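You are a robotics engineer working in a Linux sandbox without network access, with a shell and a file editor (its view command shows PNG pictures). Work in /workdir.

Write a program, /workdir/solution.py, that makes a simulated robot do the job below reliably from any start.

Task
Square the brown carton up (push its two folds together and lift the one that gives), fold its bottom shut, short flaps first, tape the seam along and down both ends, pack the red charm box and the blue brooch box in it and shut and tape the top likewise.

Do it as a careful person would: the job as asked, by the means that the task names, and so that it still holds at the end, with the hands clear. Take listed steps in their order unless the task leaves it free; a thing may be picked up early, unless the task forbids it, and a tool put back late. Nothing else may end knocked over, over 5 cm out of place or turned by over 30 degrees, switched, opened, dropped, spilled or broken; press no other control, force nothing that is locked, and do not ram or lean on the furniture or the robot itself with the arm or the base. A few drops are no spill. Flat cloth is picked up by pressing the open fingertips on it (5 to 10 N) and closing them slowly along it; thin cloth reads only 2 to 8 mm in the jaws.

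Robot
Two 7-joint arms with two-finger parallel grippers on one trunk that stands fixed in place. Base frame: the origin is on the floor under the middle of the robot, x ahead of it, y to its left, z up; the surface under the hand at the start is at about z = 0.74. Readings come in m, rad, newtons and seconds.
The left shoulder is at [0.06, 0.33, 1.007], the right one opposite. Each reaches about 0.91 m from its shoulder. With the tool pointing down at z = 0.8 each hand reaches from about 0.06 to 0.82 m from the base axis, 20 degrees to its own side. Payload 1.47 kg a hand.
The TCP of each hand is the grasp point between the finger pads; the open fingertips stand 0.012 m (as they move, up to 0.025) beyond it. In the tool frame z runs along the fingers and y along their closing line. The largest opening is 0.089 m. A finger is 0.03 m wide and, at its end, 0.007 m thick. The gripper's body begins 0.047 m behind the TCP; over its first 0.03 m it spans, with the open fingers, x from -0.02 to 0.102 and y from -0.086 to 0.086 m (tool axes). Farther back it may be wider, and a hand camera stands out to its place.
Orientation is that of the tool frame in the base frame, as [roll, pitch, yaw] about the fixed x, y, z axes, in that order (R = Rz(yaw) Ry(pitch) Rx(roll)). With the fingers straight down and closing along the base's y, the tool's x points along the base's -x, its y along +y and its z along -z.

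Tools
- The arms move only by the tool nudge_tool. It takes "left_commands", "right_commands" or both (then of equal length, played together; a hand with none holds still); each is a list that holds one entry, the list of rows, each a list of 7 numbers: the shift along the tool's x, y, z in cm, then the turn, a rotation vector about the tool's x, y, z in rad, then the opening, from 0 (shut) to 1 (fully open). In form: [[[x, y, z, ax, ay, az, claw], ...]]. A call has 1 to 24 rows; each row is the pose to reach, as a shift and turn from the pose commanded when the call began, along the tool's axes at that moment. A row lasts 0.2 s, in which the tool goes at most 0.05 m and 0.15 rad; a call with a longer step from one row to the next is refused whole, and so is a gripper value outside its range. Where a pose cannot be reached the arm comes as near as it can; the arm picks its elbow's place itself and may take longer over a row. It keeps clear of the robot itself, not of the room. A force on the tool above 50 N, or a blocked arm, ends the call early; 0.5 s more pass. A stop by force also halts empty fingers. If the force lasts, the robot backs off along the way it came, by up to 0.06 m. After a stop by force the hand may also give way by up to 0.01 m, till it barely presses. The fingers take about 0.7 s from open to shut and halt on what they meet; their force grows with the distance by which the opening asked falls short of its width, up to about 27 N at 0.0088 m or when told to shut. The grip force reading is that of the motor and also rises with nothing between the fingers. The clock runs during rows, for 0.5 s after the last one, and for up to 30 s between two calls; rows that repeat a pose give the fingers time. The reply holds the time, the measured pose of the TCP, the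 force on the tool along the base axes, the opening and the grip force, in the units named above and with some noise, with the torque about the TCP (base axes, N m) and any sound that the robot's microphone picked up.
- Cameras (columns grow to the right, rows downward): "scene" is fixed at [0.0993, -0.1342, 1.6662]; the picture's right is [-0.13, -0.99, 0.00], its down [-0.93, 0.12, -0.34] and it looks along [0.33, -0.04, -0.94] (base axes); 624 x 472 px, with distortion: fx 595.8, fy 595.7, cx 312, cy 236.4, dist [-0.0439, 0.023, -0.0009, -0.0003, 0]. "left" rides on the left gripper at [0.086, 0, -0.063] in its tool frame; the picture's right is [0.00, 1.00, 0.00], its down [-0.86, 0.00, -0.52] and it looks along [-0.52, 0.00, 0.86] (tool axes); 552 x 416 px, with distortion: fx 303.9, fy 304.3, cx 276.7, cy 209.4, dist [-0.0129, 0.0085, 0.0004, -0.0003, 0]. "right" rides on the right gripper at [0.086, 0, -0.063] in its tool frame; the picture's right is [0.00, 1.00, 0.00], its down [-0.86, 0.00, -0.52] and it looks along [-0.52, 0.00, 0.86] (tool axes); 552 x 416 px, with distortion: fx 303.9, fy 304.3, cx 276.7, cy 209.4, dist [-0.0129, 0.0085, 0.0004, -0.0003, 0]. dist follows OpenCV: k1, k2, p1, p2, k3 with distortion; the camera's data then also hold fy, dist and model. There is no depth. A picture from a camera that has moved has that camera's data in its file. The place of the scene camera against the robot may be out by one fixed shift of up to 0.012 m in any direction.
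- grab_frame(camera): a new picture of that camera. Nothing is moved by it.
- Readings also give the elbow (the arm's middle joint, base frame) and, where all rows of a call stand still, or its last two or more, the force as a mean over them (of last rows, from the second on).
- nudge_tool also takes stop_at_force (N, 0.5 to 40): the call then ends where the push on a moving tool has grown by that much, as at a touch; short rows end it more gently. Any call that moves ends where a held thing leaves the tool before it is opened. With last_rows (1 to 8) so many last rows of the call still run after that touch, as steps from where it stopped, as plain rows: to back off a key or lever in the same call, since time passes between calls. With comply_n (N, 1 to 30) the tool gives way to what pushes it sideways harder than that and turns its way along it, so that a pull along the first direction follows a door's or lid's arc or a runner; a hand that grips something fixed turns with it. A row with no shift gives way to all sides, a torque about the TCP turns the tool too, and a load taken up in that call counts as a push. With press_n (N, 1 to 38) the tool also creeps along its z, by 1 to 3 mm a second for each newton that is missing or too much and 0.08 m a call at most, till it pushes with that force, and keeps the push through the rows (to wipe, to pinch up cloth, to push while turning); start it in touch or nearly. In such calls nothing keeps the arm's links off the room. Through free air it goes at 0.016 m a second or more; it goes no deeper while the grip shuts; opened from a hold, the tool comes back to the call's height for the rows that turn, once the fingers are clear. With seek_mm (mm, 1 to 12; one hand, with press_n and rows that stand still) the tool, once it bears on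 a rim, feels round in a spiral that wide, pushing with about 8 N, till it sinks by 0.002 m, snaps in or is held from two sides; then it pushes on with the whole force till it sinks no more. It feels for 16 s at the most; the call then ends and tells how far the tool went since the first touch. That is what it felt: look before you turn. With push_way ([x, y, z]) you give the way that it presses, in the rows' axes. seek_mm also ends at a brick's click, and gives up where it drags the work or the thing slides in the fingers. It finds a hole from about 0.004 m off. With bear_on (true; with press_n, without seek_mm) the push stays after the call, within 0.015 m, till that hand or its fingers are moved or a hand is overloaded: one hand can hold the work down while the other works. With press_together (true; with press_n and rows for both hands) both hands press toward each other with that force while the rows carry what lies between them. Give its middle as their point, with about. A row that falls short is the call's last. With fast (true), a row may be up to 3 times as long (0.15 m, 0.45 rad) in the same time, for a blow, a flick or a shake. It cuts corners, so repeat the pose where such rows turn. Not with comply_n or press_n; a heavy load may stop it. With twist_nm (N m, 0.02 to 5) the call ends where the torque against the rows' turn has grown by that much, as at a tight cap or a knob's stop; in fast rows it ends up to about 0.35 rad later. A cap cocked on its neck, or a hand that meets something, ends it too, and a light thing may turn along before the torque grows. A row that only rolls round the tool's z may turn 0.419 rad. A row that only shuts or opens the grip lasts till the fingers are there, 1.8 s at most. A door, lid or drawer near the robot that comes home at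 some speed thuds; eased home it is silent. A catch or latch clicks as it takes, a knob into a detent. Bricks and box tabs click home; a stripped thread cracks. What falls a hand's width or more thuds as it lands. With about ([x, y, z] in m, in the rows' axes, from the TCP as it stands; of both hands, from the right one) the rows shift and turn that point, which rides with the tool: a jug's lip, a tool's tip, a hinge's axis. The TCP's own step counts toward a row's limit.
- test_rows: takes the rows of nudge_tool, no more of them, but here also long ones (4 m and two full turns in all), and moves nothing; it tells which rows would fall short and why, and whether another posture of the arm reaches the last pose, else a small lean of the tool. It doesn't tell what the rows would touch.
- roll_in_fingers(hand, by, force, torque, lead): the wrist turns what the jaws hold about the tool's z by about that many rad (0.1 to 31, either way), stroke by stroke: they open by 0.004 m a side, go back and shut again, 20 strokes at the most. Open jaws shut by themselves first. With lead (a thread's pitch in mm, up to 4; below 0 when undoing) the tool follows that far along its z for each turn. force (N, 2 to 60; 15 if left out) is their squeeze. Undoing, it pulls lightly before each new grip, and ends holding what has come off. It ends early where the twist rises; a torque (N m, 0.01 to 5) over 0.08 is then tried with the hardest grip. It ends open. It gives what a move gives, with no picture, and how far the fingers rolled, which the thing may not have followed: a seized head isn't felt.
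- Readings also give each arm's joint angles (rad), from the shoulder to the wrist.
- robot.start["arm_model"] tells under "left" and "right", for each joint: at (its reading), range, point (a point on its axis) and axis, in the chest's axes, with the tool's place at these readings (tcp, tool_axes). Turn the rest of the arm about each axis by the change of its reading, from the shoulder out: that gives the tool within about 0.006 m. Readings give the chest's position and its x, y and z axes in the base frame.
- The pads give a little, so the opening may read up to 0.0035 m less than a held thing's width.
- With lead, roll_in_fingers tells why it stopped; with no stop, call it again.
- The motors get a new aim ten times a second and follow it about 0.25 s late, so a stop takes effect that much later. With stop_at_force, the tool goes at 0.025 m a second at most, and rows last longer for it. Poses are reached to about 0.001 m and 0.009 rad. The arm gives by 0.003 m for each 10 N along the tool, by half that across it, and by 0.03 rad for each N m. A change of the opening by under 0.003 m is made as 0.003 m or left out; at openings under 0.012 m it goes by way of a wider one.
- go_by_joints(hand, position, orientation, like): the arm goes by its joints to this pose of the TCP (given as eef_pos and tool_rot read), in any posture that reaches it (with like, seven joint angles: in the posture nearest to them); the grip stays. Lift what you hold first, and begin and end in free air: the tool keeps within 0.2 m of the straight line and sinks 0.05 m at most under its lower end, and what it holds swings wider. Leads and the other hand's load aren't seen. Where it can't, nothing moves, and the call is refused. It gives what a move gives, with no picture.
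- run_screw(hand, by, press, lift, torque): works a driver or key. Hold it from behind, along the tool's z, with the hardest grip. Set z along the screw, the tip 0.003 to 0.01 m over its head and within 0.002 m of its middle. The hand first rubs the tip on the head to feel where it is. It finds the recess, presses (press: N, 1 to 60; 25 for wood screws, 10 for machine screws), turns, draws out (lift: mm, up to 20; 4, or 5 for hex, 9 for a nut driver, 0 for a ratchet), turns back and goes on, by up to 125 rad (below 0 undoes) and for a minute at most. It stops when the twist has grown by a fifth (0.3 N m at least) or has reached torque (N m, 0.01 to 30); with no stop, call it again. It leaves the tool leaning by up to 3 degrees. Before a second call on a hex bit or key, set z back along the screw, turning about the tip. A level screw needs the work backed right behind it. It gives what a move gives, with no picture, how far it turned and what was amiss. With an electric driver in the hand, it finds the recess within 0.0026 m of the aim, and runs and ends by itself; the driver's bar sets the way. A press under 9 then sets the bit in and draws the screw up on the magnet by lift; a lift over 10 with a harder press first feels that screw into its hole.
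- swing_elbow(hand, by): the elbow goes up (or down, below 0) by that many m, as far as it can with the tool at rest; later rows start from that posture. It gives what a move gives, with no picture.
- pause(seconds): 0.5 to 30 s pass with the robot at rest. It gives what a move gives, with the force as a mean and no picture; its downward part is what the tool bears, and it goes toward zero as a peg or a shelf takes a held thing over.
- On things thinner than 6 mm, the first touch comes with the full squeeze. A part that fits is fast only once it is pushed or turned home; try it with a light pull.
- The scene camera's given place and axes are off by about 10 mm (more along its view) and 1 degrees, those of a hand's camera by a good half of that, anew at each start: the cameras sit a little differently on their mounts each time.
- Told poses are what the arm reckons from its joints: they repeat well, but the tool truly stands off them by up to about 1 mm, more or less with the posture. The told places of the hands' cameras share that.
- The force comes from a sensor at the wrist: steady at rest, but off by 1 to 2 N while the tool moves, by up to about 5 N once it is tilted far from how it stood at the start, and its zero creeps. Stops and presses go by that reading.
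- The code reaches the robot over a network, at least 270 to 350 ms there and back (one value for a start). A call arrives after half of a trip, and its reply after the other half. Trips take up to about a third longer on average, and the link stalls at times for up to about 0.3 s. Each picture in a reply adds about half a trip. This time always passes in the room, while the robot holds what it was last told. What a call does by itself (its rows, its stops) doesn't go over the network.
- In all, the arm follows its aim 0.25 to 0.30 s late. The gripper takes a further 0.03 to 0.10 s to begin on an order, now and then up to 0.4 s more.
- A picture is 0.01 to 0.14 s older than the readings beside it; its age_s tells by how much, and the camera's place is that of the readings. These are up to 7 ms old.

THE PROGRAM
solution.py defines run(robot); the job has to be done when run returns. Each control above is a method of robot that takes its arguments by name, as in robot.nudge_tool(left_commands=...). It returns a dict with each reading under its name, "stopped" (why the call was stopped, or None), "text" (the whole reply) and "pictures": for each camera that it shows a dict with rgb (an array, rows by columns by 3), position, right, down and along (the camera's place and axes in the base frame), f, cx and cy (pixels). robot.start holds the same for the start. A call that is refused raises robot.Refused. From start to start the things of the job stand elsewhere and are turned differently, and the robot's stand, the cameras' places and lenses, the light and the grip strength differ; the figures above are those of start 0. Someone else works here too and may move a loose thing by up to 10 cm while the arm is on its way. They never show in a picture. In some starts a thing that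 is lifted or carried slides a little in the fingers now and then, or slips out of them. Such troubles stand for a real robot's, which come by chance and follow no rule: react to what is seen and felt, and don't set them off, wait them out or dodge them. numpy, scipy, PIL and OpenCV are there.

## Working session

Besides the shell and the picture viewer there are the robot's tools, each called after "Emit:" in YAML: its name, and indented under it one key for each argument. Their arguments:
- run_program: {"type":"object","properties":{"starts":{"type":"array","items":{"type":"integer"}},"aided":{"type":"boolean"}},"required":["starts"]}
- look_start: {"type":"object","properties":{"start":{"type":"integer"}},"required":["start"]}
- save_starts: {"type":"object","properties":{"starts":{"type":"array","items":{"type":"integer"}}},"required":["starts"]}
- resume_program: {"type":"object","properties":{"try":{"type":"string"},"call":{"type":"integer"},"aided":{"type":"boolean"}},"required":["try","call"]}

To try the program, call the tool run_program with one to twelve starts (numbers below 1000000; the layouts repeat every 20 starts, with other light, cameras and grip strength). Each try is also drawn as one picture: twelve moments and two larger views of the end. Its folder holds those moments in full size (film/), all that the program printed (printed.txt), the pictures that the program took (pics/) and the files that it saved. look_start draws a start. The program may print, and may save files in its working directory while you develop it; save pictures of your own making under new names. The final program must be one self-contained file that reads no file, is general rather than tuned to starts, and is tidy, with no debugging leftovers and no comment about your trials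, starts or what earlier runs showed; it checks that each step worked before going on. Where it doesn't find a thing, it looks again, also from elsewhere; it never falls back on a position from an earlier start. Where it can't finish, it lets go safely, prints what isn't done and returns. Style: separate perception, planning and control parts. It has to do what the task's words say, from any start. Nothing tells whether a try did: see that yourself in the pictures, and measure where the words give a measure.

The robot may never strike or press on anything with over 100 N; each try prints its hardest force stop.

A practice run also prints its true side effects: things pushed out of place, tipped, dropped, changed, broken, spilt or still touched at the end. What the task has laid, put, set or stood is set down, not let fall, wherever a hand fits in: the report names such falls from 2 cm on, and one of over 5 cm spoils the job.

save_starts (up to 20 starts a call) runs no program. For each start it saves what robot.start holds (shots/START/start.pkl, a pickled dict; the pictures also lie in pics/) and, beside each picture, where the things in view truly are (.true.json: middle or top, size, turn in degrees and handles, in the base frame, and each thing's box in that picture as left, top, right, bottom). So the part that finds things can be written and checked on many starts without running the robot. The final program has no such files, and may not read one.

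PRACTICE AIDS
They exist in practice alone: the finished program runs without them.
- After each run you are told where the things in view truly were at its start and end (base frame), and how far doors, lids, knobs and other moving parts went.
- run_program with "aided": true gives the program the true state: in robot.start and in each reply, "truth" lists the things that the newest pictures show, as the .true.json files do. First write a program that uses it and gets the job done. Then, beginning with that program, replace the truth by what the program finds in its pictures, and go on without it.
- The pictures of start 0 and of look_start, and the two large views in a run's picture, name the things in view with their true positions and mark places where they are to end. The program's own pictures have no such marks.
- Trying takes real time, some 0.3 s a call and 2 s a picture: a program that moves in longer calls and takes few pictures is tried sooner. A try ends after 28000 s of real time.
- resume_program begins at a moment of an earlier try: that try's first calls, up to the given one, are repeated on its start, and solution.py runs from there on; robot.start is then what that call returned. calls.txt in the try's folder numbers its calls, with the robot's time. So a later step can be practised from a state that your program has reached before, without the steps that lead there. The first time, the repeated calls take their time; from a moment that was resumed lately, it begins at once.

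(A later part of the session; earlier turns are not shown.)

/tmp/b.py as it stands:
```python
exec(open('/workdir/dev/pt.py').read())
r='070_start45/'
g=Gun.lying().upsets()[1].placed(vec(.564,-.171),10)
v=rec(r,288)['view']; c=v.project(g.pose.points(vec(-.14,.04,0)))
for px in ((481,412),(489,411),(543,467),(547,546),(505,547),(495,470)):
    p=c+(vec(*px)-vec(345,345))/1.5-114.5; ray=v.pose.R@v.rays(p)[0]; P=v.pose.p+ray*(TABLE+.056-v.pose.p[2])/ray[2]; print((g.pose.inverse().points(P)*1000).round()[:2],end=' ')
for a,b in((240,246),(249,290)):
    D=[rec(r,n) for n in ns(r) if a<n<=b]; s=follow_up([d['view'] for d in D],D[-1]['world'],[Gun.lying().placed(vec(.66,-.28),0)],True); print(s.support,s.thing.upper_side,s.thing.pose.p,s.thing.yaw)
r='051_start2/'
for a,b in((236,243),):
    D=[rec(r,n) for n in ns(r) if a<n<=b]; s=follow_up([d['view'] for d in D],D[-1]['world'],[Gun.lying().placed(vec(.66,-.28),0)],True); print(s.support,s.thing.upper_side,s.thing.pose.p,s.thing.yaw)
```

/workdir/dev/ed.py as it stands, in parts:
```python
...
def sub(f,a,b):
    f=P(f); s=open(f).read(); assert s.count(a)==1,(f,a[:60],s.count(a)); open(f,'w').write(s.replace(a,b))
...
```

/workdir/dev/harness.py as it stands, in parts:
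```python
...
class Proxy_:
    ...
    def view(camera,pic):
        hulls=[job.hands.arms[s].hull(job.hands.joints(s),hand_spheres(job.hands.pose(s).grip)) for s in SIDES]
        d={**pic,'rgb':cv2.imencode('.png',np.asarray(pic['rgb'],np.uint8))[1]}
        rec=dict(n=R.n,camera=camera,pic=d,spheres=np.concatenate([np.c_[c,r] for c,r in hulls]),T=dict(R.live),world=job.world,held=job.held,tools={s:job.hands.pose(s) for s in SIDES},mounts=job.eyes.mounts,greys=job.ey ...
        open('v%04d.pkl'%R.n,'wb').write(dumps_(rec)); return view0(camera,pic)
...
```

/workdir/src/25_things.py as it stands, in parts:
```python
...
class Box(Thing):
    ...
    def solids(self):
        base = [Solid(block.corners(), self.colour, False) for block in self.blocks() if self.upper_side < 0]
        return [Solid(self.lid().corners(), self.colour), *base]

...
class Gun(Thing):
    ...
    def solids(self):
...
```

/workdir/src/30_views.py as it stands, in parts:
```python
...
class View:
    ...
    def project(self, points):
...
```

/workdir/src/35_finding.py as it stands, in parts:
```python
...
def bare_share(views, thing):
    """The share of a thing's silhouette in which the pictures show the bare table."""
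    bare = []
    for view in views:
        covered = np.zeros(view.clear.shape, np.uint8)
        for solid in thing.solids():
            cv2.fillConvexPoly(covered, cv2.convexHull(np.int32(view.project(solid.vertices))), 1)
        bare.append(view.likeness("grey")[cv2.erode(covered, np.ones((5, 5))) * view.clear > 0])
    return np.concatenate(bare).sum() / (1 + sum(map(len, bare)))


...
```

```bash
cd /workdir && cat src/60_tactics.py
```

```text
# ======================================================================================
# Planning: who does what, and where the carton is to stand for it
# ======================================================================================

SHORT_FOLD = 135
SHORT_REST, LONG_REST = 70, 48
SQUARE_ENOUGH, SHORT_FOLDED, LONG_FOLDED, SHUT = 70, 55, 27, 80
EASY, HARD = 0.9, 2.5
STATIONS = 600
BOTH_WAYS, EITHER = (1, -1), ((1,), (-1,))
BERTH_WAYS = tuple(itertools.product(BOTH_WAYS, BOTH_WAYS))
PINCHES = tuple(itertools.product((45, 55), (-20, 0, 20)))


class Plan(NamedTuple):
    """skill gives the skill for the thing as it is seen last; tracks tells each hand's part in it."""
    skill: Callable
    tracks: dict
    goal: Thing = None

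    @property
    def cost(self):
        return max(track.cost for track in self.tracks.values())

    def paths(self, thing):
        skill = self.skill(thing)
        return {side: skill(*track.choice) for side, track in self.tracks.items()}


def worst(plans):
    return max(plan.cost for plan in plans) if plans and None not in plans else np.inf


def cheapest(plans):
    return min(filter(None, plans), key=lambda plan: plan.cost, default=None)


def gun_load(grasp):
    return np.c_[grasp.inverse().points(Gun.SPHERES[:, :3]), Gun.SPHERES[:, 3]]


def box_load(box):
    centres = np.linspace(-1, 1, 4)[:, None] * X * (box.half[0] - box.half[1] / 2)
    return np.c_[box_grasp(box).inverse().points(centres), np.full(4, norm(box.half[1:]))]


class Tactics:
    """Each method returns None where there is no way."""

    def __init__(self, planner, world):
        self.planner, self.world = planner, world

    def two_handed(self, carton, skill, variants, goal=None):
        work = carton.blocks() + (goal.blocks() if goal else [])
        tracks = self.planner.pair(skill(carton), list(variants), self.world.blocks("carton"), work)
        return tracks and Plan(skill, tracks, goal)

    def one_handed(self, thing, skill, choices, goal=None, sides=SIDES, **options):
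        found = [Plan(skill, {side: track}, goal) for side in sides for track in self.planner.tracks(
            side, skill(thing), list(choices), self.world.blocks(thing.name), thing.blocks(), **options)[:1]]
        return cheapest(found)

    def passes(self, course, margin=0.008):
        """Whether a thing keeps clear of everything on a course, or at least comes no nearer."""
        room = [self.world.room_around(thing) for thing in course]
        return min(room) > min(margin, room[0] - margin / 3)

    def slides(self, start, goal):
        level = glide(start, goal, 0).inverse()
        return [replace(start, pose=glide(start, goal, t).carry(level.carry(start.pose))) for t in np.linspace(0, 1, 7)]

    def drag(self, carton, goal):
        if not self.passes(self.slides(carton, goal)):
            return None
        spots = ((0.15, 0.0), (0.14, 0.095), (0.14, -0.095))
        plans = [self.two_handed(carton, lambda seen: partial(dragging, seen, goal),
                                 itertools.product([spot], (0, 20), (0, 90, -90)), goal) for spot in spots]
        return cheapest(plans)

    def square(self, carton):
        if self.world.room(carton.opened(OVERFOLD).skin(), "carton") < 0.008:
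            return None
        return self.two_handed(carton, lambda seen: partial(squaring, seen), EITHER)

    def tip(self, carton, axis, sense, goal):
        swing = wrap(bearing(goal.pose.R[:, axis]) - bearing(carton.pose.R[:, axis]))
        course = partial(quarter_turn, axis=axis, sense=sense, spot=goal.pose.p, swing=swing)
        if abs(swing) > 80 or not self.passes(course(carton)):
            return None
        return self.two_handed(carton, lambda seen: partial(tipping, course(seen), axis, sense), PINCHES, goal)

    def carry(self, carton, goal, lift):
        """By a long flap while they stand, else between both hands."""
        if carton.long_flaps.max() > LONG_FOLDED:
            return cheapest(self.tip(carton, axis, 0, goal) for axis in (0, 1))
        if not self.passes(self.slides(carton, goal)):
            return None
        return self.one_handed(carton, lambda seen: partial(carrying, seen, goal, lift),
                               list(itertools.product(BOTH_WAYS, BOTH_WAYS)), goal)

    def fold_short(self, carton, deepest=SHORT_FOLD):
        return self.two_handed(carton, lambda seen: partial(short_folding, seen, deepest), [()])

    def fold_long(self, carton):
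        lead = np.diff(carton.long_flaps)[0] * carton.upper_end
        return cheapest(self.two_handed(carton, lambda seen, first=first: partial(long_folding, seen, first), [()])
                        for first in BOTH_WAYS if first * lead > -20)

    def tape(self, carton, grasp=GUN_GRASP):
        """The gun's plan, and those of the hand that holds the carton ahead of the gun and behind it."""
        blocks, work = self.world.blocks("carton", "tape gun"), carton.blocks()
        helps = ((shutting, ("hover", "near", "climb", "onto", "start"), [(camera, *way) for camera in BOTH_WAYS for way in ((0, 0), (-15, 0), (15, 25), (-15, -25))]),
                 (steadying, ("corner", "down", "cut", "leave"), list(itertools.product(BOTH_WAYS, (20, 45), (0, 70, 135)))))

        @cache
        def holds(index, direction):
            skill, _, variants = helps[index]
            return self.planner.tracks("left", partial(skill, carton), [(direction, *v) for v in variants], blocks, work)

        best = None
        for gun in self.planner.tracks("right", partial(taping, carton, grasp), EITHER, blocks, work,
                                       gun_load(grasp), seeds=24)[:14]:
            if best and gun.cost > worst(best) - 0.15:
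                break
            plans = [Plan(lambda seen: partial(taping, seen, grasp), {"right": gun})]
            for index, (skill, stages, _) in enumerate(helps):
                hold = next((t for t in holds(index, *gun.choice)[:40] if gun.gap_during(stages, t) > 0.006), None)
                if hold is None:
                    break
                plans.append(Plan(partial(partial, skill), {"left": hold}))
            if len(plans) == 3 and worst(plans) < worst(best):
                best = plans
        return best

    def take_gun(self, gun):
        if gun.upper_side < 1:
            return None
        return self.one_handed(gun, lambda seen: partial(gun_taking, seen), [()], sides=["right"], seeds=60)

    def right_gun(self, gun, home):
        """Lay a fallen gun near its home so that it can be taken, or else so that it is a step nearer to that."""
        def lay(goal):
            course = righting_course(gun, goal)
            rolls = np.array([there.pose.points(ROLL_CENTRE) for there in (*course[4:], goal)])
            if self.world.table.inset(rolls).min() < 0.05 or not self.passes([*course, goal], 0.015):
                return None
            return self.one_handed(gun, lambda seen: partial(righting, righting_course(seen, goal)),
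                                   list(itertools.product(BOTH_WAYS, (0, 20, 40, -25))), goal, seeds=8)

        shifts = sorted(itertools.product(np.linspace(-0.2, 0.08, 8), np.linspace(-0.08, 0.2, 8)), key=norm)
        goals = filter(self.take_gun, (home.moved(*shift, by) for shift in shifts for by in (0, 25, -25)))
        lying = home.upsets()[gun.upper_side < 0]
        halts = (lying.moved(*shift, by) for by in (0, 45, -45, 90, -90, 135, -135, 180) for shift in shifts[::2])
        return next(filter(None, map(lay, itertools.chain(goals, (halt for halt in halts if halt.distance(gun) > 0.1)))), None)

    def put_back(self, thing, side, grasp, open_grip):
        return self.one_handed(thing, lambda seen: partial(putting_back, seen), [(grasp, open_grip)], sides=[side], seeds=60)

    def take_box(self, box):
        return self.one_handed(box, lambda seen: partial(box_taking, seen), EITHER, seeds=8)

    def pack(self, carton, box, side, way):
        return self.one_handed(carton, lambda seen: partial(packing, seen, box, box_grasp(box)), [way],
                               sides=[side], seeds=8)

    def out_of_the_way(self, box, side):
        """The box at a place further from the middle of the table, where a hand can put it and take it again."""
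        def remoteness(there):
            return there.blocks()[0].distance(self.world.middle)

        def free(there):
            corners = there.blocks()[0].corners()
            rim = (corners[:, None] + corners).reshape(-1, 3) / 2
            return table.inset(corners).min() > 0.015 and self.world.room(rim, box.name) > 0.035

        table = self.world.table
        spots = table.pose.points(level_grid(np.arange(0.06, 0.45, 0.03), np.arange(0.05, table.width, 0.02), 0.0))
        places = [box.placed(spot, bearing(table.pose.R[:, 0]) + by) for spot in spots.reshape(-1, 3) for by in (0, 180)]
        places = sorted((there for there in places if remoteness(there) > remoteness(box) + 0.03), key=remoteness)
        return next((there for there in filter(free, reversed(places))
                     if worst([self.put_back(there, side, box_grasp(box), 1.0), self.take_box(there)]) < EASY), None)

    def given(self, thing):
        return Tactics(self.planner, self.world.having(thing))

    def for_taping(self, carton):
        """All that shutting and taping the carton takes where it stands."""
        plans = self.tape(carton.folded(90, LONG_REST))
        return plans and [*plans, self.fold_long(carton), self.given(carton).take_gun(self.world.things["tape gun"])]

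    def for_packing(self, carton, ways):
        """All that packing the carton and folding its short flaps takes where it stands; the boxes' plans come first."""
        boxes, fold = self.world.boxes, self.fold_short(carton)
        takes = [fold and self.given(carton).take_box(box) for box in boxes]
        if None in takes:
            return None
        packs = [[self.pack(carton, box, *take.tracks, way) for box, take in zip(boxes, takes)] for way in ways]
        return [*min(packs, key=worst), *takes, fold]

    def stations(self, carton, yaws, overhang=-0.008, margin=0.02):
        """The carton at some of the places and turns where it stands on the table, clear of everything."""
        table, level, (body,) = self.world.table, level_frame(carton, 0.0), carton.blocks()
        skin, corners = level.inverse().points(carton.skin()[::2]), self.world.corners("carton")
        spots = level_grid(np.arange(0.08, 0.3, 0.015), np.arange(0.2, table.width - 0.2, 0.015), 0.0)
        spots, found = table.pose.points(spots).reshape(-1, 1, 3), []
        for yaw in yaws:
            points, around = spots + skin @ turn(UP, yaw).T, level.points((corners - spots) @ turn(UP, yaw))
            room = np.minimum(self.world.room(points, "carton"), body.distance(around).min(1))
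            footing = table.inset(points[:, skin[:, 2] < TABLE + 0.012]).min(1)
            found += [(spot[0], yaw) for spot in spots[(room > margin) & (footing > -overhang)]]
        return [carton.placed(*found[index]) for index in self.planner.random.permutation(len(found))[:STATIONS]]

    def best_move(self, carton, stations, need, move, enough=8):
        """The plan that brings the carton to a station where what it needs next is easiest done.

        need gives the plans for that at a station. Stations are tried in turn, then round the best one.
        """
        rated = {}

        def rate(index):
            cost = worst(need(stations[index]))
            plan = cost < np.inf and move(stations[index])
            effort = max(plan.cost, 0.6) + carton.distance(stations[index]) if plan else np.inf
            rated[index] = cost + 0.5 * effort, plan

        def ranked():
            return sorted((index for index in rated if rated[index][1]), key=lambda index: rated[index][0])

        def with_errors(index):
            errors = ((0.006, 0.005, 2.5), (-0.006, 0.005, -2.5), (0.0, -0.007, 0.0))
            return rated[index][0] + np.mean([min(3.0, worst(need(stations[index].moved(*e)))) for e in errors])

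        for index in range(len(stations)):
            rate(index)
            if len(ranked()) >= enough:
                break
        if not ranked():
            return None
        best = stations[ranked()[0]]
        for index in sorted(set(range(len(stations))) - set(rated), key=lambda i: best.distance(stations[i]))[:2 * enough]:
            rate(index)
        return rated[min(ranked()[:4], key=with_errors)][1]

    def drag_to_square(self, carton):
        """A slide to where the flat carton can be squared up, or else to where such a slide can begin."""
        def onward(there):
            return [next(filter(None, (self.drag(there, goal) for goal in sorted(goals, key=there.distance)[:8])), None)]

        yaws = [yaw for yaw in np.r_[-130:-49:5, 50:131:5] if abs(wrap(yaw - carton.yaw)) < 125]
        goals, slide = self.stations(carton, yaws, 0.06, 0.012), partial(self.drag, carton)
        plan = self.best_move(carton, goals, lambda there: [self.square(there)], slide, 16)
        goals = [] if plan else list(filter(self.square, goals))
        if goals:
            return self.best_move(carton, self.stations(carton, carton.yaw + np.arange(-60, 61, 10), 0.13), onward, slide)
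        return plan

    def carry_for(self, carton, need, lift):
        stations = self.stations(carton, carton.yaw + np.arange(-120, 121, 8))
        return self.best_move(carton, stations, need, lambda there: self.carry(carton, there, lift))

    def tips(self, carton, end):
        """The quarter turns that bring an end nearer to being up: axis, sense and the carton after it."""
        turns = [(axis, sense, carton.tipped(carton.pose.R[:, axis], 90 * sense).settled())
                 for axis in (0, 1) for sense in BOTH_WAYS if abs(carton.pose.R[2, axis]) < 0.5]
        return [turned for turned in turns if turned[2].upper_end * end > carton.upper_end * end]

    def tip_toward(self, carton, end, need):
        """A quarter turn toward having an end up, or else a swing on the table that makes one possible."""
        def onward(there):
            if there.upper_end == end:
                return need(there)
            return [cheapest(self.tip(there, *turned) for turned in self.tips(there, end))]

        def swings(axis):
            return np.arange(-30, 31, 10) - wrap(bearing(carton.pose.R[:, axis]) + 90, 180)

        def search(axis, sense, tipped):
            if abs(swings(axis).mean()) > 62 or not self.planner.pair(
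                    partial(tipping, [carton] * 2, axis, sense), list(PINCHES), self.world.blocks("carton")):
                return None
            return self.best_move(carton, self.stations(tipped, tipped.yaw + swings(axis)), onward,
                                  partial(self.tip, carton, axis, sense), 5)

        return (cheapest(search(*turned) for turned in self.tips(carton, end))
                or cheapest(search(axis, 0, carton) for axis in {turned[0] for turned in self.tips(carton, end)}))
```

```bash
cd /workdir && cat src/55_skills.py
```

```text
# ======================================================================================
# Planning: skills
#
# A skill gives one hand's path as named stages, each a list of poses; the first pose hovers clear
# of the work. In skills for two hands, role is 1 or -1 and tells which side of the carton is whose.
# ======================================================================================

HOVER = 0.10
OVERFOLD = 136
GUN_GRASP = Pose(vec(-0.205, 0.033, 0.0), frame(leaning(X, 45), X))


def located(origin, **stages):
    return {name: [origin.carry(pose) for pose in poses] for name, poses in stages.items()}


def level_frame(thing, z, role=1):
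    return Pose(at_height(thing.pose.p, z), turn(UP, thing.yaw + (role < 0) * 180))


def glide(start, goal, t):
    """A level frame part of the way between two things' places; it turns by the shorter way."""
    return Pose(at_height(start.pose.p * (1 - t) + goal.pose.p * t, TABLE),
                turn(UP, start.yaw + t * wrap(goal.yaw - start.yaw)))


def dragging(start, goal, role, spot, lean, roll):
    """Press a fingertip on the flat carton and slide it."""
    spot = role * vec(*spot, 0.0)
    touch = touching(spot + UP * 3 * BOARD, UP, frame(leaning(-unit(spot), lean), turn(UP, roll) @ spot))
    first, last = glide(start, goal, 0), glide(start, goal, 1)
    return {**located(first, hover=[touch.shifted(UP * HOVER)], near=[touch.shifted(UP * 0.012)], touch=[touch]),
            "slide": [glide(start, goal, t).carry(touch) for t in np.linspace(0, 1, 7)[1:]],
            **located(last, leave=[touch.shifted(UP * HOVER)])}


def fold_stop(skew, press, camera):
    """A shut finger that backs the fold which stays on the table."""
    lean = np.interp(skew, (45, 90), (0, 36))
    edge = vec(press - HALF_LENGTH - np.interp(skew, (30, 90), (0, BOARD)), 0, 0.0015 + 2 * FINGER_THICKNESS * sin(lean))
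    return tip_at(edge - (X * cos(lean) + UP * sin(lean)) * FINGER_THICKNESS, frame(leaning(X, lean), Y * camera))


def fold_lifter(skew, press, camera, grip=0.5):
    """Half-open jaws that lift the other fold with one pad and come to sit astride it."""
    wall, span = X * cos(skew) + UP * sin(skew), grip * JAW_SPAN
    fold = vec(HALF_LENGTH, 0, BOARD) + 2 * HALF_WIDTH * wall
    if skew >= 85:
        lean = (180 - skew) / 2
        pad = fold + BOARD * (UP + X * (1 + cos(skew)) / sin(skew)) - wall * (span * sin(lean) / sin(skew) + press)
    else:
        lean, depth = np.interp(skew, (10, 60, 85), (20, 40, 47)), np.interp(skew, (2, 10, 45, 75), (-4, 0, 15, 24))
        slope = max(skew, 90 - lean)
        pad = fold + BOARD * np.cross(Y, wall) - depth / 1000 * (X * cos(slope) + UP * sin(slope)) - X * press
    return tip_at(pad + (UP * sin(lean) - X * cos(lean)) * span / 2, frame(leaning(-X, lean), Y * camera), grip)


def squaring(carton, role, camera):
    """Push the folds together while one is lifted, then fold past square, for the card springs back.

    The backing finger has to make way for that, so the lifting hand first pins the carton to the table.
    Its jaws open a little further at each stage, or the robot would take the fold for a held thing.
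    """
    def astride(grip, skews, presses):
        return [hand(skew, press, grip=grip) for skew, press in np.broadcast(skews, presses)]

    origin = level_frame(carton, TABLE).carry(Pose(-X * HALF_WIDTH * cos(carton.skew), np.eye(3)))
    hand = partial(fold_lifter if role > 0 else fold_stop, camera=camera)
    steps = (((2, 0.004), (8, 0.012), (12, 0.016), (20, 0.011), (30, 0.004)),
             ((45, 0.002), (60, 0.001), (75, 0.001), (90, 0.0)))
    ready = hand(np.clip(carton.skew, 2, 80), -0.008)
    near = ready.shifted(-ready.R[:, 2] * np.interp(carton.skew, (2, 30), (0.02, 0.05)))
    pop, rise = ([hand(skew, press) for skew, press in part if skew > carton.skew - 3] for part in steps)
    if role > 0:
        skews = np.r_[92, 92, 94, np.linspace(100, OVERFOLD, 7)]
        pin = astride(0.54, (90, 92), (0.0, 0.011))
        overfold = astride(0.58, skews, np.interp(skews, (100, 125), (0.011, 0.003)))
        back = astride(0.62, np.linspace(OVERFOLD, 85, 6), 0.002)
        leave = [back[-1].shifted((X + UP) * d).gripping(0.66) for d in (0.008, 0.075)]
    else:
        clear = [rise[-1].shifted(by) for by in ((UP - X) * 0.03, vec(-0.13, 0, 0.17))]
        pin, overfold, back, leave = rise[-1:] * 2, rise[-1:] + clear + clear[-1:] * 7, clear[-1:] * 6, clear[-1:] * 2
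    return located(origin, hover=[near.shifted(UP * 0.08)], near=[near], down=[ready], pop=pop or [ready], rise=rise,
                   pin=pin, overfold=overfold, back=back, leave=leave)


def quarter_turn(carton, axis, sense, spot, swing):
    """The carton along a quarter turn about its own x or y, on the way to a spot and swung about the upright."""
    def at(t):
        tipped = carton.tipped(carton.pose.R[:, axis], 90 * sense * t)
        return tipped.moved(*(spot - tipped.pose.p)[:2] * t, swing * t)
    return [carton] + [at(t) for t in np.linspace(0, 1, 9)]


def tipping(course, axis, sense, role, cone, bias, grip=0.6):
    """Pinch opposite walls between the hands' fingertips, turn the carton just clear of the table and set it down."""
    start, end = course[0].pose, course[-1].pose
    pivot, half = start.R[:, axis], (HALF_LENGTH, HALF_WIDTH)[axis] + BOARD
    inward = -role * pivot
    R = frame(inward * cos(cone) - turn(pivot, bias - 45 * sense) @ UP * sin(cone), -inward)
    touch = start.inverse().carry(touching(start.p - inward * half, -inward, R, grip))

    def hand(pose, press, lift=0.0):
        return pose.carry(touch.shifted(inward @ start.R * press)).shifted(UP * lift)

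    return {"hover": [hand(start, -0.03, HOVER)], "near": [hand(start, -0.015)], "pinch": [hand(start, 0.004)],
            "turn": [hand(carton.pose, 0.004, 0.014) for carton in course[1:]], "down": [hand(end, 0.004)],
            "release": [hand(end, -0.02)], "leave": [hand(end, -0.05, HOVER + 0.03)]}


def carrying(start, goal, lift, role, camera):
    """Take the carton by a standing long flap and move it."""
    flap_top = start.pose.p[2] - TABLE + LONG_HINGE + FLAP
    hold = tip_at(vec(0, role * (HALF_WIDTH + BOARD / 2), flap_top - 0.045), frame(-UP, X * camera))
    above, around = hold.shifted(UP * 0.085).gripping(0.5), hold.gripping(0.5)
    return {**located(glide(start, goal, 0), hover=[above], near=[around]),
            "carry": [glide(start, goal, t).carry(hold.shifted(UP * lift)) for t in np.linspace(0, 1, 7)],
            **located(glide(start, goal, 1), down=[hold], release=[around], leave=[above])}


def flap_push(hinge, angle, radius, lean):
    """The shut hand against a flap at an angle; the hinge's middle is given from the carton's."""
    outward = unit(at_height(hinge, 0))
    along, face = UP * cos(angle) - outward * sin(angle), UP * sin(angle) + outward * cos(angle)
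    return touching(hinge + along * radius + face * BOARD, face, frame(leaning(-outward, lean), outward))


def short_folding(carton, deepest, role):
    """Push the short flaps in, further than they are to stay; the hands' pushes cancel, so the carton stays put."""
    def push(angle):
        return flap_push(vec(HALF_LENGTH, 0, SHORT_HINGE), angle, 0.058, 15)

    return located(level_frame(carton, carton.pose.p[2], role), hover=[push(-22).shifted(UP * 0.07)], near=[push(-22)],
                   fold=[push(a) for a in np.linspace(-5, deepest, 11)], back=[push(a) for a in np.linspace(117, 45, 5)],
                   leave=[push(45).shifted(vec(0.06, 0, 0.09))])


def long_folding(carton, first, role, lean=37):
    """Fold the long flaps in, one after the other.

    Raised short flaps would jam them, so the second hand's open jaws hold those down till the first flap does.
    A push from the side would tip the carton over, so the fingers' ends bear down on the flap's edge.
    """
    hinge, R = vec(0, HALF_WIDTH, LONG_HINGE), frame(leaning(-Y, lean), Y)

    def push(angle):
        if angle > 90 - lean:
            return flap_push(hinge, angle, 0.056, lean)
        edge = hinge + turn(X, angle) @ vec(0, BOARD, FLAP)
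        return tip_at(edge + R @ vec(np.interp(angle, (0, 50), (-0.002, 0.012)), 0, 0.004), R)

    ready, fold = push(0).shifted(-R[:, 2] * 0.015), [push(a) for a in np.linspace(0, 100, 9)]
    if role == first:
        stages = dict(hover=[ready.shifted(UP * 0.04)], near=[ready], hold=[ready], first=fold,
                      cross=fold[-1:] * 3, second=fold[-1:] * 9)
    else:
        hold = tip_at(vec(0, 0.031, SHORT_HINGE + BOARD - 0.018), frame(-UP, Y), 1.0)
        stages = dict(hover=[hold.shifted(UP * 0.13)], near=[hold.shifted(UP * 0.06)], hold=[hold], first=[hold] * 9,
                      cross=[hold.shifted(UP * 0.13), ready.shifted(UP * 0.03), ready], second=fold)
    return located(level_frame(carton, carton.pose.p[2], role), **stages,
                   back=[flap_push(hinge, a, 0.056, lean) for a in np.linspace(83, 15, 5)],
                   leave=[flap_push(hinge, 15, 0.056, lean).shifted(vec(0, 0.04, 0.07))])


def shutting(carton, direction, camera, lean, twist):
    """Press both long flaps shut ahead of the tape gun, a finger on each."""
    R = frame(leaning(heading(twist), lean), heading(twist) * camera)
    spot = X * 0.065 + heading(twist) * FINGER_HALF_WIDTH * np.sign(lean)
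    steps = ((0.055, 1.0), (0.04, 0.85), (0.03, 0.75), (0.02, 0.62), (0.01, 0.55), (0.003, 0.52), (-0.006, 0.52))
    press = [touching(spot + UP * z, UP, R, min(1.0, grip / cos(twist) + abs(twist) / 250)) for z, grip in steps]
    return located(level_frame(carton, carton.lid_height, direction), hover=[press[0].shifted(UP * 0.05)], press=press)


def steadying(carton, direction, camera, lean, toward):
    """Press on the taped part of the lid, behind the tape gun, so that the carton does not slide."""
    touch = touching(X * -0.06, UP, frame(leaning(heading(toward), lean), heading(toward) * camera))
    return located(level_frame(carton, carton.lid_height, direction),
                   hover=[touch.shifted(UP * 0.07)], press=[touch.shifted(-UP * 0.003)])


def taping(carton, grasp, direction):
    """Roll the gun up one end, along the seam and down the other end, and tilt its blade through the tape."""
    def gun(along, height, tilt):
        nose = leaning(-X, tilt)
        return Pose(vec(along, 0, height), np.column_stack([nose, np.cross(Y, nose), Y])).carry(grasp)

    wall, lid, tails = HALF_LENGTH + BOARD + ROLLER, ROLLER - 0.005, (-0.014, -0.031, -0.05)
    return located(
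        level_frame(carton, carton.lid_height, direction),
        hover=[gun(-wall - 0.03, 0.0, 5)],
        near=[gun(-wall - 0.012, tails[-1], 5)],
        climb=[gun(0.012 - wall, height, 5) for height in reversed(tails)],
        onto=[gun(0.007 - wall, 0.004, 5), gun(-0.104, lid + 0.003, 5)],
        start=[gun(-0.095, lid, 5), gun(-0.05, lid, 5)],
        along=[gun(0.0, lid, 15), gun(0.045, lid - 0.001, 32), gun(0.088, lid - 0.003, 50)],
        corner=[gun(wall - 0.008, lid + 0.001, 50), gun(wall + 0.001, 0.002, 50), gun(wall + 0.005, -0.006, 50),
                gun(wall + 0.005, tails[0], 50)],
        down=[gun(wall - 0.008, height, 50) for height in tails],
        cut=[gun(wall - 0.007, tails[-1], 41), gun(wall - 0.004, tails[-1], 35)],
        leave=[gun(wall + 0.025, tails[-1] + 0.005, 35), gun(wall + 0.03, 0.06, 35)])


def gun_taking(gun):
    """Take the gun by its handle. Its nose would droop, but the tilted hand's palm props its tail."""
    around = GUN_GRASP.gripping(0.55)
    return located(gun.pose, hover=[around.shifted(vec(0.01, 0, 0.085))], near=[around],
                   lift=[GUN_GRASP.shifted(UP * 0.03), GUN_GRASP.shifted(vec(0.04, 0, 0.09))])


def righting_course(gun, goal):
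    """A fallen gun on its way to a goal, where it is tilted over if it stands, or stood up if it lies the wrong way."""
    if not gun.upper_side:
        lift, ending = 0.02, [goal.tilted(X, by * np.sign(gun.pose.R[2, 1])) for by in (88, 70, 52, 35)]
    elif gun.upper_side == goal.upper_side:
        lift, ending = 0.0, [goal]
    else:
        lift, ending = 0.0, [goal.upsets()[1].tilted(X, -by).tilted(UP, -by / 6.5) for by in (0, 20, 40, 60, 78)]
    across = [Gun(gun.pose.toward(ending[0].pose, t).shifted(UP * lift)) for t in np.linspace(0, 1, 7)]
    return [gun, *across, *ending]


def righting(course, camera, lean):
    """Lead a fallen gun along its course: by the roll if it stands, else by the handle with its head on the table."""
    gun = course[0]
    up = np.round(gun.pose.R[2])
    spot, grip = (GUN_GRASP.p, 0.6) if gun.upper_side else (ROLL_CENTRE + up * 0.03, 1.0)
    grasp = Pose(spot, frame(X * sin(lean) - up * cos(lean), X * camera))
    first, *holds, last = (there.pose.carry(grasp) for there in course)
    around, free = first.gripping(grip), last.gripping(grip)
    return dict(hover=[around.shifted(UP * 0.085)], near=[around], carry=[hold.shifted(UP * 0.003) for hold in holds],
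                down=[last], release=[free], leave=[free.shifted(-free.R[:, 2] * 0.1)])


def putting_back(thing, grasp, open_grip):
    """Set a thing down where it is to lie, and let go of it."""
    free = grasp.gripping(open_grip)
    return located(thing.pose, hover=[grasp.shifted(vec(0.02, 0, 0.09))], near=[grasp.shifted(UP * 0.02)], down=[grasp],
                   release=[free], leave=[free.shifted(vec(0.01, 0, 0.085))])


class Berth(NamedTuple):
    """A box's place in the carton, and how the hand holds it so as to fit in there too."""
    along: float
    across: float
    yaw: float
    roll: float
    pitch: float
    offset: float


BERTHS = {"red": Berth(0.036, -0.010, 39, -8, -24, 0.027), "blue": Berth(-0.047, 0.018, 33, 12, 7, -0.019)}


def box_grasp(box):
    berth, grip = BERTHS[box.colour], 2 * box.half[1] / JAW_SPAN
    R = turn(Y, berth.pitch) @ np.diag([1.0, -1.0, -1.0])
    return tip_at(vec(berth.offset, 0, box.half[2] - 0.014), R, grip).gripping(grip - 0.004 / JAW_SPAN)


def box_taking(box, end):
    hold = box_grasp(box)
    around = hold.gripping(1.0)
    return located(level_frame(box, box.pose.p[2], end), hover=[around.shifted(UP * 0.08)], near=[around],
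                   lift=[hold.shifted(UP * 0.02), hold.shifted(UP * 0.09)])


def packing(carton, box, grasp, end, mirror):
    """Lower a box to its berth, or to the berth's mirror image, and let go of it."""
    berth = BERTHS[box.colour]
    R = turn(UP, berth.yaw * mirror) @ turn(X, berth.roll * mirror)
    hold = Pose(vec(berth.along, berth.across * mirror, np.abs(R[2]) @ box.half), R).carry(grasp)
    free = hold.gripping((2 * box.half[1] + 0.006) / JAW_SPAN)
    return located(level_frame(carton, carton.floor_height, end), hover=[hold.shifted(UP * 0.195)], near=[hold.shifted(UP * 0.016)],
                   down=[hold], release=[free], leave=[free.shifted(UP * 0.195)])
```

```bash
cd /workdir && cat dev/ed.py && cat src/70_hands.py src/75_mover.py src/78_worker.py src/79_taper.py
```

```text
import glob,os
def P(f):
    return '/workdir/'+f if os.path.exists('/workdir/'+f) else glob.glob('/workdir/src/%s*'%f)[0]
def sub(f,a,b):
    f=P(f); s=open(f).read(); assert s.count(a)==1,(f,a[:60],s.count(a)); open(f,'w').write(s.replace(a,b))
def between(f,a,b,new):
    f=P(f); s=open(f).read(); i=s.index(a); j=s.index(b,i+1) if b else len(s); open(f,'w').write(s[:i]+new+s[j:])
# ======================================================================================
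# Control
# ======================================================================================

ROW_SHIFT, ROW_TURN, CALL_ROWS = 0.045, 0.14, 24
STRIDE, LOADED_STRIDE = 0.9, 0.45


class Hands:
    """The robot's controls, in poses of the base frame."""

    def __init__(self, robot):
        self.robot = robot
        self.reading = dict(robot.start)
        chest = Pose(vec(*self.reading["chest position"]),
                     Rotation.from_matrix(np.array(self.reading["chest axes"]).T).as_matrix())
        self.arms = {side: Arm(self.reading["arm_model"][side], chest) for side in SIDES}
        self.aim = {side: self.pose(side) for side in SIDES}
        self.load = {side: NO_LOAD for side in SIDES}
        self.heard = ""

    def pose(self, side):
        R = Rotation.from_euler("xyz", self.reading[side + "_tool_rot"]).as_matrix()
        return Pose(vec(*self.reading[side + "_eef_pos"]), R, float(np.clip(self.opening(side) / JAW_SPAN, 0, 1)))

    def joints(self, side):
        return vec(*self.reading[side + "_joint angles"])

    def force(self, side):
        return vec(*self.reading[side + "_wrist_force"])

    def opening(self, side):
        return self.reading[side + "_opening"]

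    def spheres(self, side):
        return np.r_[hand_spheres(self.pose(side).grip), self.load[side]]

    def hull(self, side):
        return self.arms[side].hull(self.joints(side), self.spheres(side))

    def note(self, reply):
        self.reading.update(reply)
        self.heard += " ".join(line for line in reply["text"].split("\n") if line.startswith("heard"))
        return reply["stopped"]

    def rest(self, seconds=0.5):
        self.note(self.robot.pause(seconds=seconds))

    def picture(self, camera):
        reply = self.robot.grab_frame(camera=camera)
        self.note(reply)
        return self.view(camera, reply["pictures"][camera])

    def view(self, camera, picture):
        hulls = [self.arms[side].hull(self.joints(side), hand_spheres(self.pose(side).grip)) for side in SIDES]
        return View(camera, picture, np.concatenate([np.c_[centres, radii] for centres, radii in hulls]))

    def hop(self, side, goal, stride, retry=True):
        """Go straight by the joints to a posture; where that is refused, in shorter strides or by the tool."""
        start = self.joints(side)
        count = int(np.ceil(np.abs(goal - start).max() / stride + 1e-9))
        for t in np.arange(1, count + 1) / count:
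            q = start + (goal - start) * t
            pose = self.arms[side].pose(q, self.aim[side].grip)
            try:
                stop = self.note(self.robot.go_by_joints(
                    hand=side, position=pose.p.tolist(), like=q.tolist(),
                    orientation=Rotation.from_matrix(pose.R).as_euler("xyz").tolist()))
            except self.robot.Refused:
                stop = self.hop(side, q, stride / 4, False) if retry else self.move(side, pose, step=0.02)
            self.aim[side] = self.pose(side).gripping(pose.grip) if stop else pose
            if stop:
                return stop
        return None

    def follow(self, paths, step=ROW_SHIFT, patience=3, **options):
        """Lead the hands together through their lists of poses; returns why they stopped, if they did.

        Card that springs off a pad is reported as a held thing lost; hands with no load go on after that.
        """
        rows, last = {side: [] for side in paths}, dict(self.aim)
        for goals in zip(*paths.values()):
            goals = dict(zip(paths, goals))
            count = max(max(norm(goal.p - last[side].p) / step,
                            norm(to_rotvec(last[side].R.T @ goal.R)) / ROW_TURN) for side, goal in goals.items())
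            count = int(np.ceil(count + 1e-9))
            for side, goal in goals.items():
                rows[side] += [last[side].toward(goal, (k + 1) / count) for k in range(count)]
            last.update(goals)
        while rows[side]:
            part = {side: poses[:CALL_ROWS] for side, poses in rows.items()}
            commands = {side + "_commands": [[self.row(side, pose) for pose in poses]] for side, poses in part.items()}
            stop = self.note(self.robot.nudge_tool(**commands, **options))
            for side, poses in part.items():
                self.aim[side] = self.pose(side).gripping(poses[-1].grip) if stop else poses[-1]
            if stop and "held thing" in stop and not any(len(self.load[side]) for side in paths) and patience:
                done = int(re.search(r"row (\d+)|$", stop)[1] or 1) - 1
                return self.follow({side: poses[done:] for side, poses in rows.items()}, step, patience - 1, **options)
            if stop or any(map(self.fell_short, paths)):
                return stop or "an arm fell short of its aim"
            rows = {side: poses[CALL_ROWS:] for side, poses in rows.items()}
        return None

    def fell_short(self, side):
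        return norm(self.pose(side).p - self.aim[side].p) > 0.01 + 0.0012 * norm(self.force(side))

    def holds(self, side):
        """Whether something keeps the jaws from shutting as far as they were told to."""
        return self.opening(side) > self.aim[side].grip * JAW_SPAN + 0.0018

    def row(self, side, pose):
        local = self.aim[side].inverse().carry(pose)
        shift, twist = local.p * 100, Rotation.from_matrix(local.R).as_rotvec()
        return [*shift.tolist(), *twist.tolist(), float(np.clip(pose.grip, 0, 1))]

    def move(self, side, *poses, **options):
        return self.follow({side: poses}, **options)

    def shift(self, side, by, **options):
        return self.move(side, self.aim[side].shifted(by), **options)

    def grip(self, side, grip):
        if abs(grip - self.aim[side].grip) > 0.01:
            self.aim[side] = self.aim[side].gripping(grip)
            self.move(side, self.aim[side])

    def bear(self, ways, force, unloaded, give):
        """Shift the hands, each along its way, till they push with a force; give is in metres a newton."""
        for tries_left in range(4, -1, -1):
            missing = force + np.mean([(self.force(side) - unloaded[side]) @ way for side, way in ways.items()])
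            if abs(missing) < 0.15 * force or not tries_left:
                return force - missing
            by = np.clip(missing * give, -0.004, 0.004)
            self.follow({side: [self.aim[side].shifted(way * by)] for side, way in ways.items()})


class Mover:
    """Brings the arms through free air to where their work begins."""

    def __init__(self, hands, planner):
        self.hands, self.planner = hands, planner
        self.blocks = lambda: UNSEEN_ROOM
        self.middle = vec(0.5, -0.1, TABLE)
        self.cares = {side: () for side in SIDES}
        self.standing_by = {}

    def routes(self, goals, order):
        hulls, routes = {side: self.hands.hull(side) for side in SIDES}, {}
        for side in order:
            (q, grip), load = goals[side], self.hands.load[side]
            hand = np.r_[hand_spheres(min(grip, self.hands.pose(side).grip)), load]
            routes[side] = self.planner.route(side, self.hands.joints(side), q, hand, self.blocks(),
                                              hulls[other(side)], self.cares[side])
            if routes[side] is None:
                return None
            hulls[side] = self.hands.arms[side].hull(q, np.r_[hand_spheres(grip), load])
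        return routes

    def reach(self, goals):
        """Go to postures and openings, given by side; tells whether there was a way."""
        routes = next(filter(None, (self.routes(goals, order) for order in itertools.permutations(goals))), {})
        for side, route in routes.items():
            grip = goals[side][1]
            self.hands.grip(side, min(grip, self.hands.aim[side].grip))
            for q in route:
                stop = self.hands.hop(side, q, LOADED_STRIDE if len(self.hands.load[side]) else STRIDE)
                if stop:
                    raise Setback(f"the {side} arm did not get through: {stop}")
            self.hands.grip(side, grip)
        return bool(routes)

    def point_camera(self, side, eye, target, rolls=range(-180, 180, 30)):
        """Bring a hand's camera to a viewpoint; tells whether there was a way."""
        load, needs = self.hands.load[side], self.cares[side][:1]
        grip = self.hands.aim[side].grip if len(load) else 1.0
        poses = [camera_pose(eye, target, roll, grip) for roll in rolls]
        choices = [(pose,) for pose in poses if all(need(pose.p, pose.R) > 0 for need in needs)]
        tracks = choices and self.planner.tracks(side, lambda pose: {"hover": [pose]}, choices, self.blocks(),
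                                                 load=load, near=self.hands.joints(side), seeds=8)
        return any(self.reach({side: (track.q[0], grip)}) for track in tracks[:4])

    def stand_by(self, *sides):
        """Bring arms out of the way, to where their cameras overlook the table."""
        def there(side):
            return side in self.standing_by and norm(self.hands.joints(side) - self.standing_by[side]) < 0.05

        for side in 2 * (sides or SIDES):
            out = self.hands.arms[side].mirror
            eyes = (vec(0.36, self.middle[1] + out * y, z) for y, z in ((0.42, 1.22), (0.46, 1.3), (0.36, 1.36)))
            if not there(side) and any(self.point_camera(side, eye, self.middle + UP * 0.08) for eye in eyes):
                self.standing_by[side] = self.hands.joints(side)
        if not all(map(there, sides or SIDES)):
            raise Setback("an arm found no way out")

    def begin(self, plan, thing):
        """Bring the hands of a plan to their first poses."""
        paths = plan.paths(thing)
        goals = {side: (track.q[0], paths[side]["hover"][0].grip) for side, track in plan.tracks.items()}
        if not self.reach(goals):
            raise Setback("there is no way to where the work begins")


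def adjusted(poses, planned, actual):
    """Poses with the same offset, in the tool's own axes, as an actual pose has from a planned one."""
    offset = planned.inverse().carry(actual)
    return [pose.carry(offset).gripping(pose.grip) for pose in poses]


class Worker:
    """Plays the skills' paths, given by side and stage, and feels whether they take hold."""

    def __init__(self, hands):
        self.hands = hands

    def play(self, paths, *stages, step=0.02, guard=None, patience=3):
        """With a guard the hands go slowly, and it is a setback if they meet that much more force."""
        poses = {side: sum((path[stage] for stage in stages), []) for side, path in paths.items()}
        stop = self.hands.follow(poses, step, patience, **({"stop_at_force": guard} if guard else {}))
        if stop:
            raise Setback(stop)

    def approach(self, paths, *stages):
        self.play(paths, *stages, guard=12)

    def forces(self, paths):
        self.hands.rest()
        return {side: self.hands.force(side) for side in paths}

    def press(self, paths, stage, ways, force, give, later=(), step=0.008):
        """Play a stage that ends in touch, set the push, and pass on to later stages how far that took the hands."""
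        unloaded = self.forces(paths)
        self.play(paths, stage, step=step)
        if self.hands.bear(ways, force, unloaded, give) < 0.5 * force:
            raise Setback("the hand did not meet the carton")
        for side, path in paths.items():
            path.update({name: adjusted(path[name], path[stage][-1], self.hands.aim[side]) for name in later})

    def drag(self, paths):
        for side, path in paths.items():
            self.press({side: path}, "touch", {side: -UP}, 7.0, 0.0004, ["slide"], step=0.004)
        self.play(paths, "slide", step=0.012)
        self.play(paths, "leave")

    def square(self, paths):
        self.approach(paths, "down")
        unloaded = self.forces(paths)
        self.play(paths, "pop", step=0.005)
        if min(norm(self.hands.force(side) - unloaded[side]) for side in paths) > 16:
            self.play(paths, "down", "near", "hover", step=0.01)
            raise Setback("the fold did not give")
        self.play(paths, "rise", step=0.01)
        self.play(paths, "pin", step=0.005)
        if max(self.hands.force(side)[2] - unloaded[side][2] for side in paths) < 9:
            raise Setback("the hand did not pin the carton")
        self.play(paths, "overfold")
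        self.play(paths, "back", step=0.015)
        self.play(paths, "leave", step=0.015)

    def tip(self, paths):
        ways = {side: unit(path["pinch"][0].p - path["near"][0].p) for side, path in paths.items()}
        self.press(paths, "pinch", ways, 9.0, 0.0006, ["turn", "down"], step=0.01)
        self.play(paths, "turn", step=0.025)
        self.play(paths, "down", "release", step=0.008)
        self.play(paths, "leave", step=0.03)

    def carry(self, paths):
        (side, path), = paths.items()
        self.hands.grip(side, 0.0)
        if not self.hands.holds(side):
            raise Setback("the grip did not take hold")
        self.play(paths, "carry", step=0.015, patience=0)
        self.play(paths, "down", step=0.008)
        self.hands.grip(side, path["release"][0].grip)
        self.play(paths, "leave")

    def fold_short(self, paths):
        """Flaps that come to rest on what is packed are folded far enough."""
        self.play({side: {"fold": path["fold"][:-2]} for side, path in paths.items()}, "fold", guard=20)
        self.hands.follow({side: path["fold"][-2:] for side, path in paths.items()}, stop_at_force=7)
        self.play(paths, "back", "leave")

    def fold_long(self, paths):
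        self.play(paths, "hold", guard=25)
        self.play(paths, "first", guard=35)
        self.play(paths, "cross")
        self.play(paths, "second", guard=35)
        self.play(paths, "back", "leave")

    def grasp(self, paths, width):
        (side, path), = paths.items()
        self.hands.grip(side, path["lift"][0].grip)
        if not self.hands.holds(side) or abs(self.hands.opening(side) - width + 0.001) > 0.0045:
            self.hands.grip(side, path["near"][0].grip)
            self.play(paths, "hover")
            raise Setback("the grip did not take hold")

    def set_down(self, paths):
        """Lower what is held till it stands, and let go; if it meets something early, take it up again."""
        (side, path), = paths.items()
        self.play(paths, "hover")
        if not self.hands.move(side, *path["near"], step=0.01, stop_at_force=4.0):
            self.hands.move(side, path["down"][0].shifted(-UP * 0.01), step=0.002, stop_at_force=3.0)
        if not self.hands.holds(side):
            raise Setback("the hand lost what it held")
        if self.hands.aim[side].p[2] > path["down"][0].p[2] + 0.022:
            raise Setback("something is in the way of what is set down")
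        self.hands.load[side] = NO_LOAD
        self.hands.grip(side, path["release"][0].grip)
        self.play(paths, "leave", step=0.015)

    @contextmanager
    def holding(self, paths):
        """Keep the left hand pressed on the lid meanwhile."""
        self.play(paths, "hover")
        self.press(paths, "press", {"left": -UP}, 12.0, 0.0005)
        yield
        self.play(paths, "hover")

    def withdraw(self, carton):
        """Let go of the carton, and raise the hands from wherever they are till they are clear of it."""
        block, = carton.blocks()
        height, paths = block.corners()[:, 2].max() + 0.06, {}
        for side in SIDES:
            loaded = len(self.hands.load[side])
            if self.hands.holds(side) and not loaded:
                self.hands.shift(side, -UP * 0.025, step=0.002, stop_at_force=3.0)
                self.hands.grip(side, 0.5)
            aim = self.hands.aim[side]
            lowest = aim.points(self.hands.spheres(side)[:, :3])[:, 2].min()
            if lowest < height:
                outside = block.distance(aim.p) > -0.005 and not loaded
                back = aim.shifted(UP * 0.005 + unit(at_height(aim.p - block.centre, 0)) * 0.02 * outside)
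                paths[side] = [back, back.shifted(UP * (height - lowest))]
        for side in [*paths] * 2:
            self.hands.move(side, paths[side].pop(0), step=0.01, stop_at_force=15.0)


class Taper:
    """Leads the gun along its path. The tape takes only under a firm push, and is then heard to rip off the roll.

    rips counts that sound for each end of the carton; the gun goes toward the end that direction names.
    """

    def __init__(self, worker, path, direction, rips):
        self.worker, self.hands, self.path, self.direction, self.rips = worker, worker.hands, path, direction, rips
        self.onward = unit(path["start"][1].p - path["start"][0].p)
        self.unloaded, self.extra = None, np.zeros(3)

    def lead(self, poses, step=0.006, guard=None):
        self.worker.play({"right": {"on": [pose.shifted(self.extra) for pose in poses]}}, "on", step=step, guard=guard)

    def roll(self, stage, way, force, give):
        """Set the push anew at each pose, and harder where the tape is not heard; returns how often it was."""
        self.hands.heard = ""
        for index, pose in enumerate(self.path[stage]):
            self.lead([pose])
            if self.hands.bear({"right": way}, force, self.unloaded, give) < 0.5 * force:
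                raise Setback("the gun did not meet the carton")
            self.extra = self.hands.aim["right"].p - pose.p
            if self.hands.heard.count("rip") <= index:
                self.hands.bear({"right": way}, 1.3 * force, self.unloaded, give)
        return self.hands.heard.count("rip")

    def start(self):
        self.lead(self.path["hover"], step=0.02)
        self.lead(self.path["near"], step=0.02, guard=12)
        self.unloaded = self.worker.forces(["right"])
        self.rips[-self.direction] += self.roll("climb", self.onward, 5.8, 0.0018)
        self.extra = np.zeros(3)
        self.lead(self.path["onto"])
        self.roll("start", -UP, 8.0, 0.0005)

    def cross(self):
        self.roll("along", -UP, 8.0, 0.0006)

    def finish(self):
        self.extra = np.clip(self.extra, -0.004, 0.004)
        self.lead(self.path["corner"])
        self.unloaded = self.worker.forces(["right"])
        self.rips[self.direction] += self.roll("down", -self.onward, 5.8, 0.0012)
        for _ in range(3):
            self.lead(self.path["cut"])
            if "snap" in self.hands.heard:
                return self.lead(self.path["leave"], step=0.01)
            self.extra = self.extra - self.onward * 0.002
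        raise Setback("the tape was not cut")
```

```bash
cd /workdir && export OMP_NUM_THREADS=1 OPENBLAS_NUM_THREADS=1 && python3 - <<'E'
exec(open('dev/ed.py').read())
sub('35',"""        for solid in thing.solids():
            cv2.fillConvexPoly(covered, cv2.convexHull(np.int32(view.project(solid.vertices))), 1)
""","""        for solid in sorted(thing.solids(), key=lambda solid: -solid.shows):
            cv2.fillConvexPoly(covered, cv2.convexHull(np.int32(view.project(solid.vertices))), int(solid.shows))
""")
E
time python3 /tmp/b.py; cat dev/pt.py
```

```text
[ 5. -4.] [6. 7.] [-75.  75.] [-182.   69.] [-180.   13.] [-77.   8.] 0.45925925925925926 -1 [ 0.565 -0.172  0.769] 9.977517842509789
0.40707964601769914 -1 [ 0.567 -0.173  0.769] 8.668096375769219
0.5684210526315789 0 [ 0.626 -0.545  0.887] 11.445302900742858
exec(open('/workdir/dev/ld.py').read()); exec(open('/workdir/dev/harness.py').read().split('def run(robot)')[0])
def state(r,k): return loads_(open(glob.glob('/workdir/runs/%s/state_%02d.pkl'%(r if r[-1]=='/' else r+'*',k),recursive=True)[0],'rb').read())
def rec(r,n):
    d=loads_(open(glob.glob('/workdir/runs/%s/v%04d.pkl'%(r if r[-1]=='/' else r+'*',n),recursive=True)[0],'rb').read())
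    v=View(d['camera'],{**d['pic'],'rgb':cv2.imdecode(d['pic']['rgb'],1)},d['spheres'])
    if d['mounts']: v.correct(d['mounts'][v.camera],d['greys'][v.camera])
    d['view']=v; return d
def draw(v,*things,col=(0,255,0)):
    im=v.rgb.copy()
    for th in things:
        S=th.solids(); V=np.concatenate([s.vertices for s in S]); a,b,sh,n,c=outline(v,S)
        for p in v.project(V[a]*(1-sh)+V[b]*sh): cv2.circle(im,(int(p[0]+.5),int(p[1]+.5)),1,col,-1)
    return im
def ns(r): return [int(x[-8:-4]) for x in sorted(glob.glob('/workdir/runs/%s/v[0-9]*.pkl'%r))]
def lines(r,*keys): return [(int(l.split('#')[1].split()[0]),l.strip()) for l in open('/workdir/runs/'+r+'/log.txt') if '#' in l and all(k in l for k in keys)]
def runs(p): return [x.split('/')[-1]+'/' for x in sorted(glob.glob('/workdir/runs/%s*'%p))]
real	0m5.452s
user	0m5.326s
sys	0m0.310s
```

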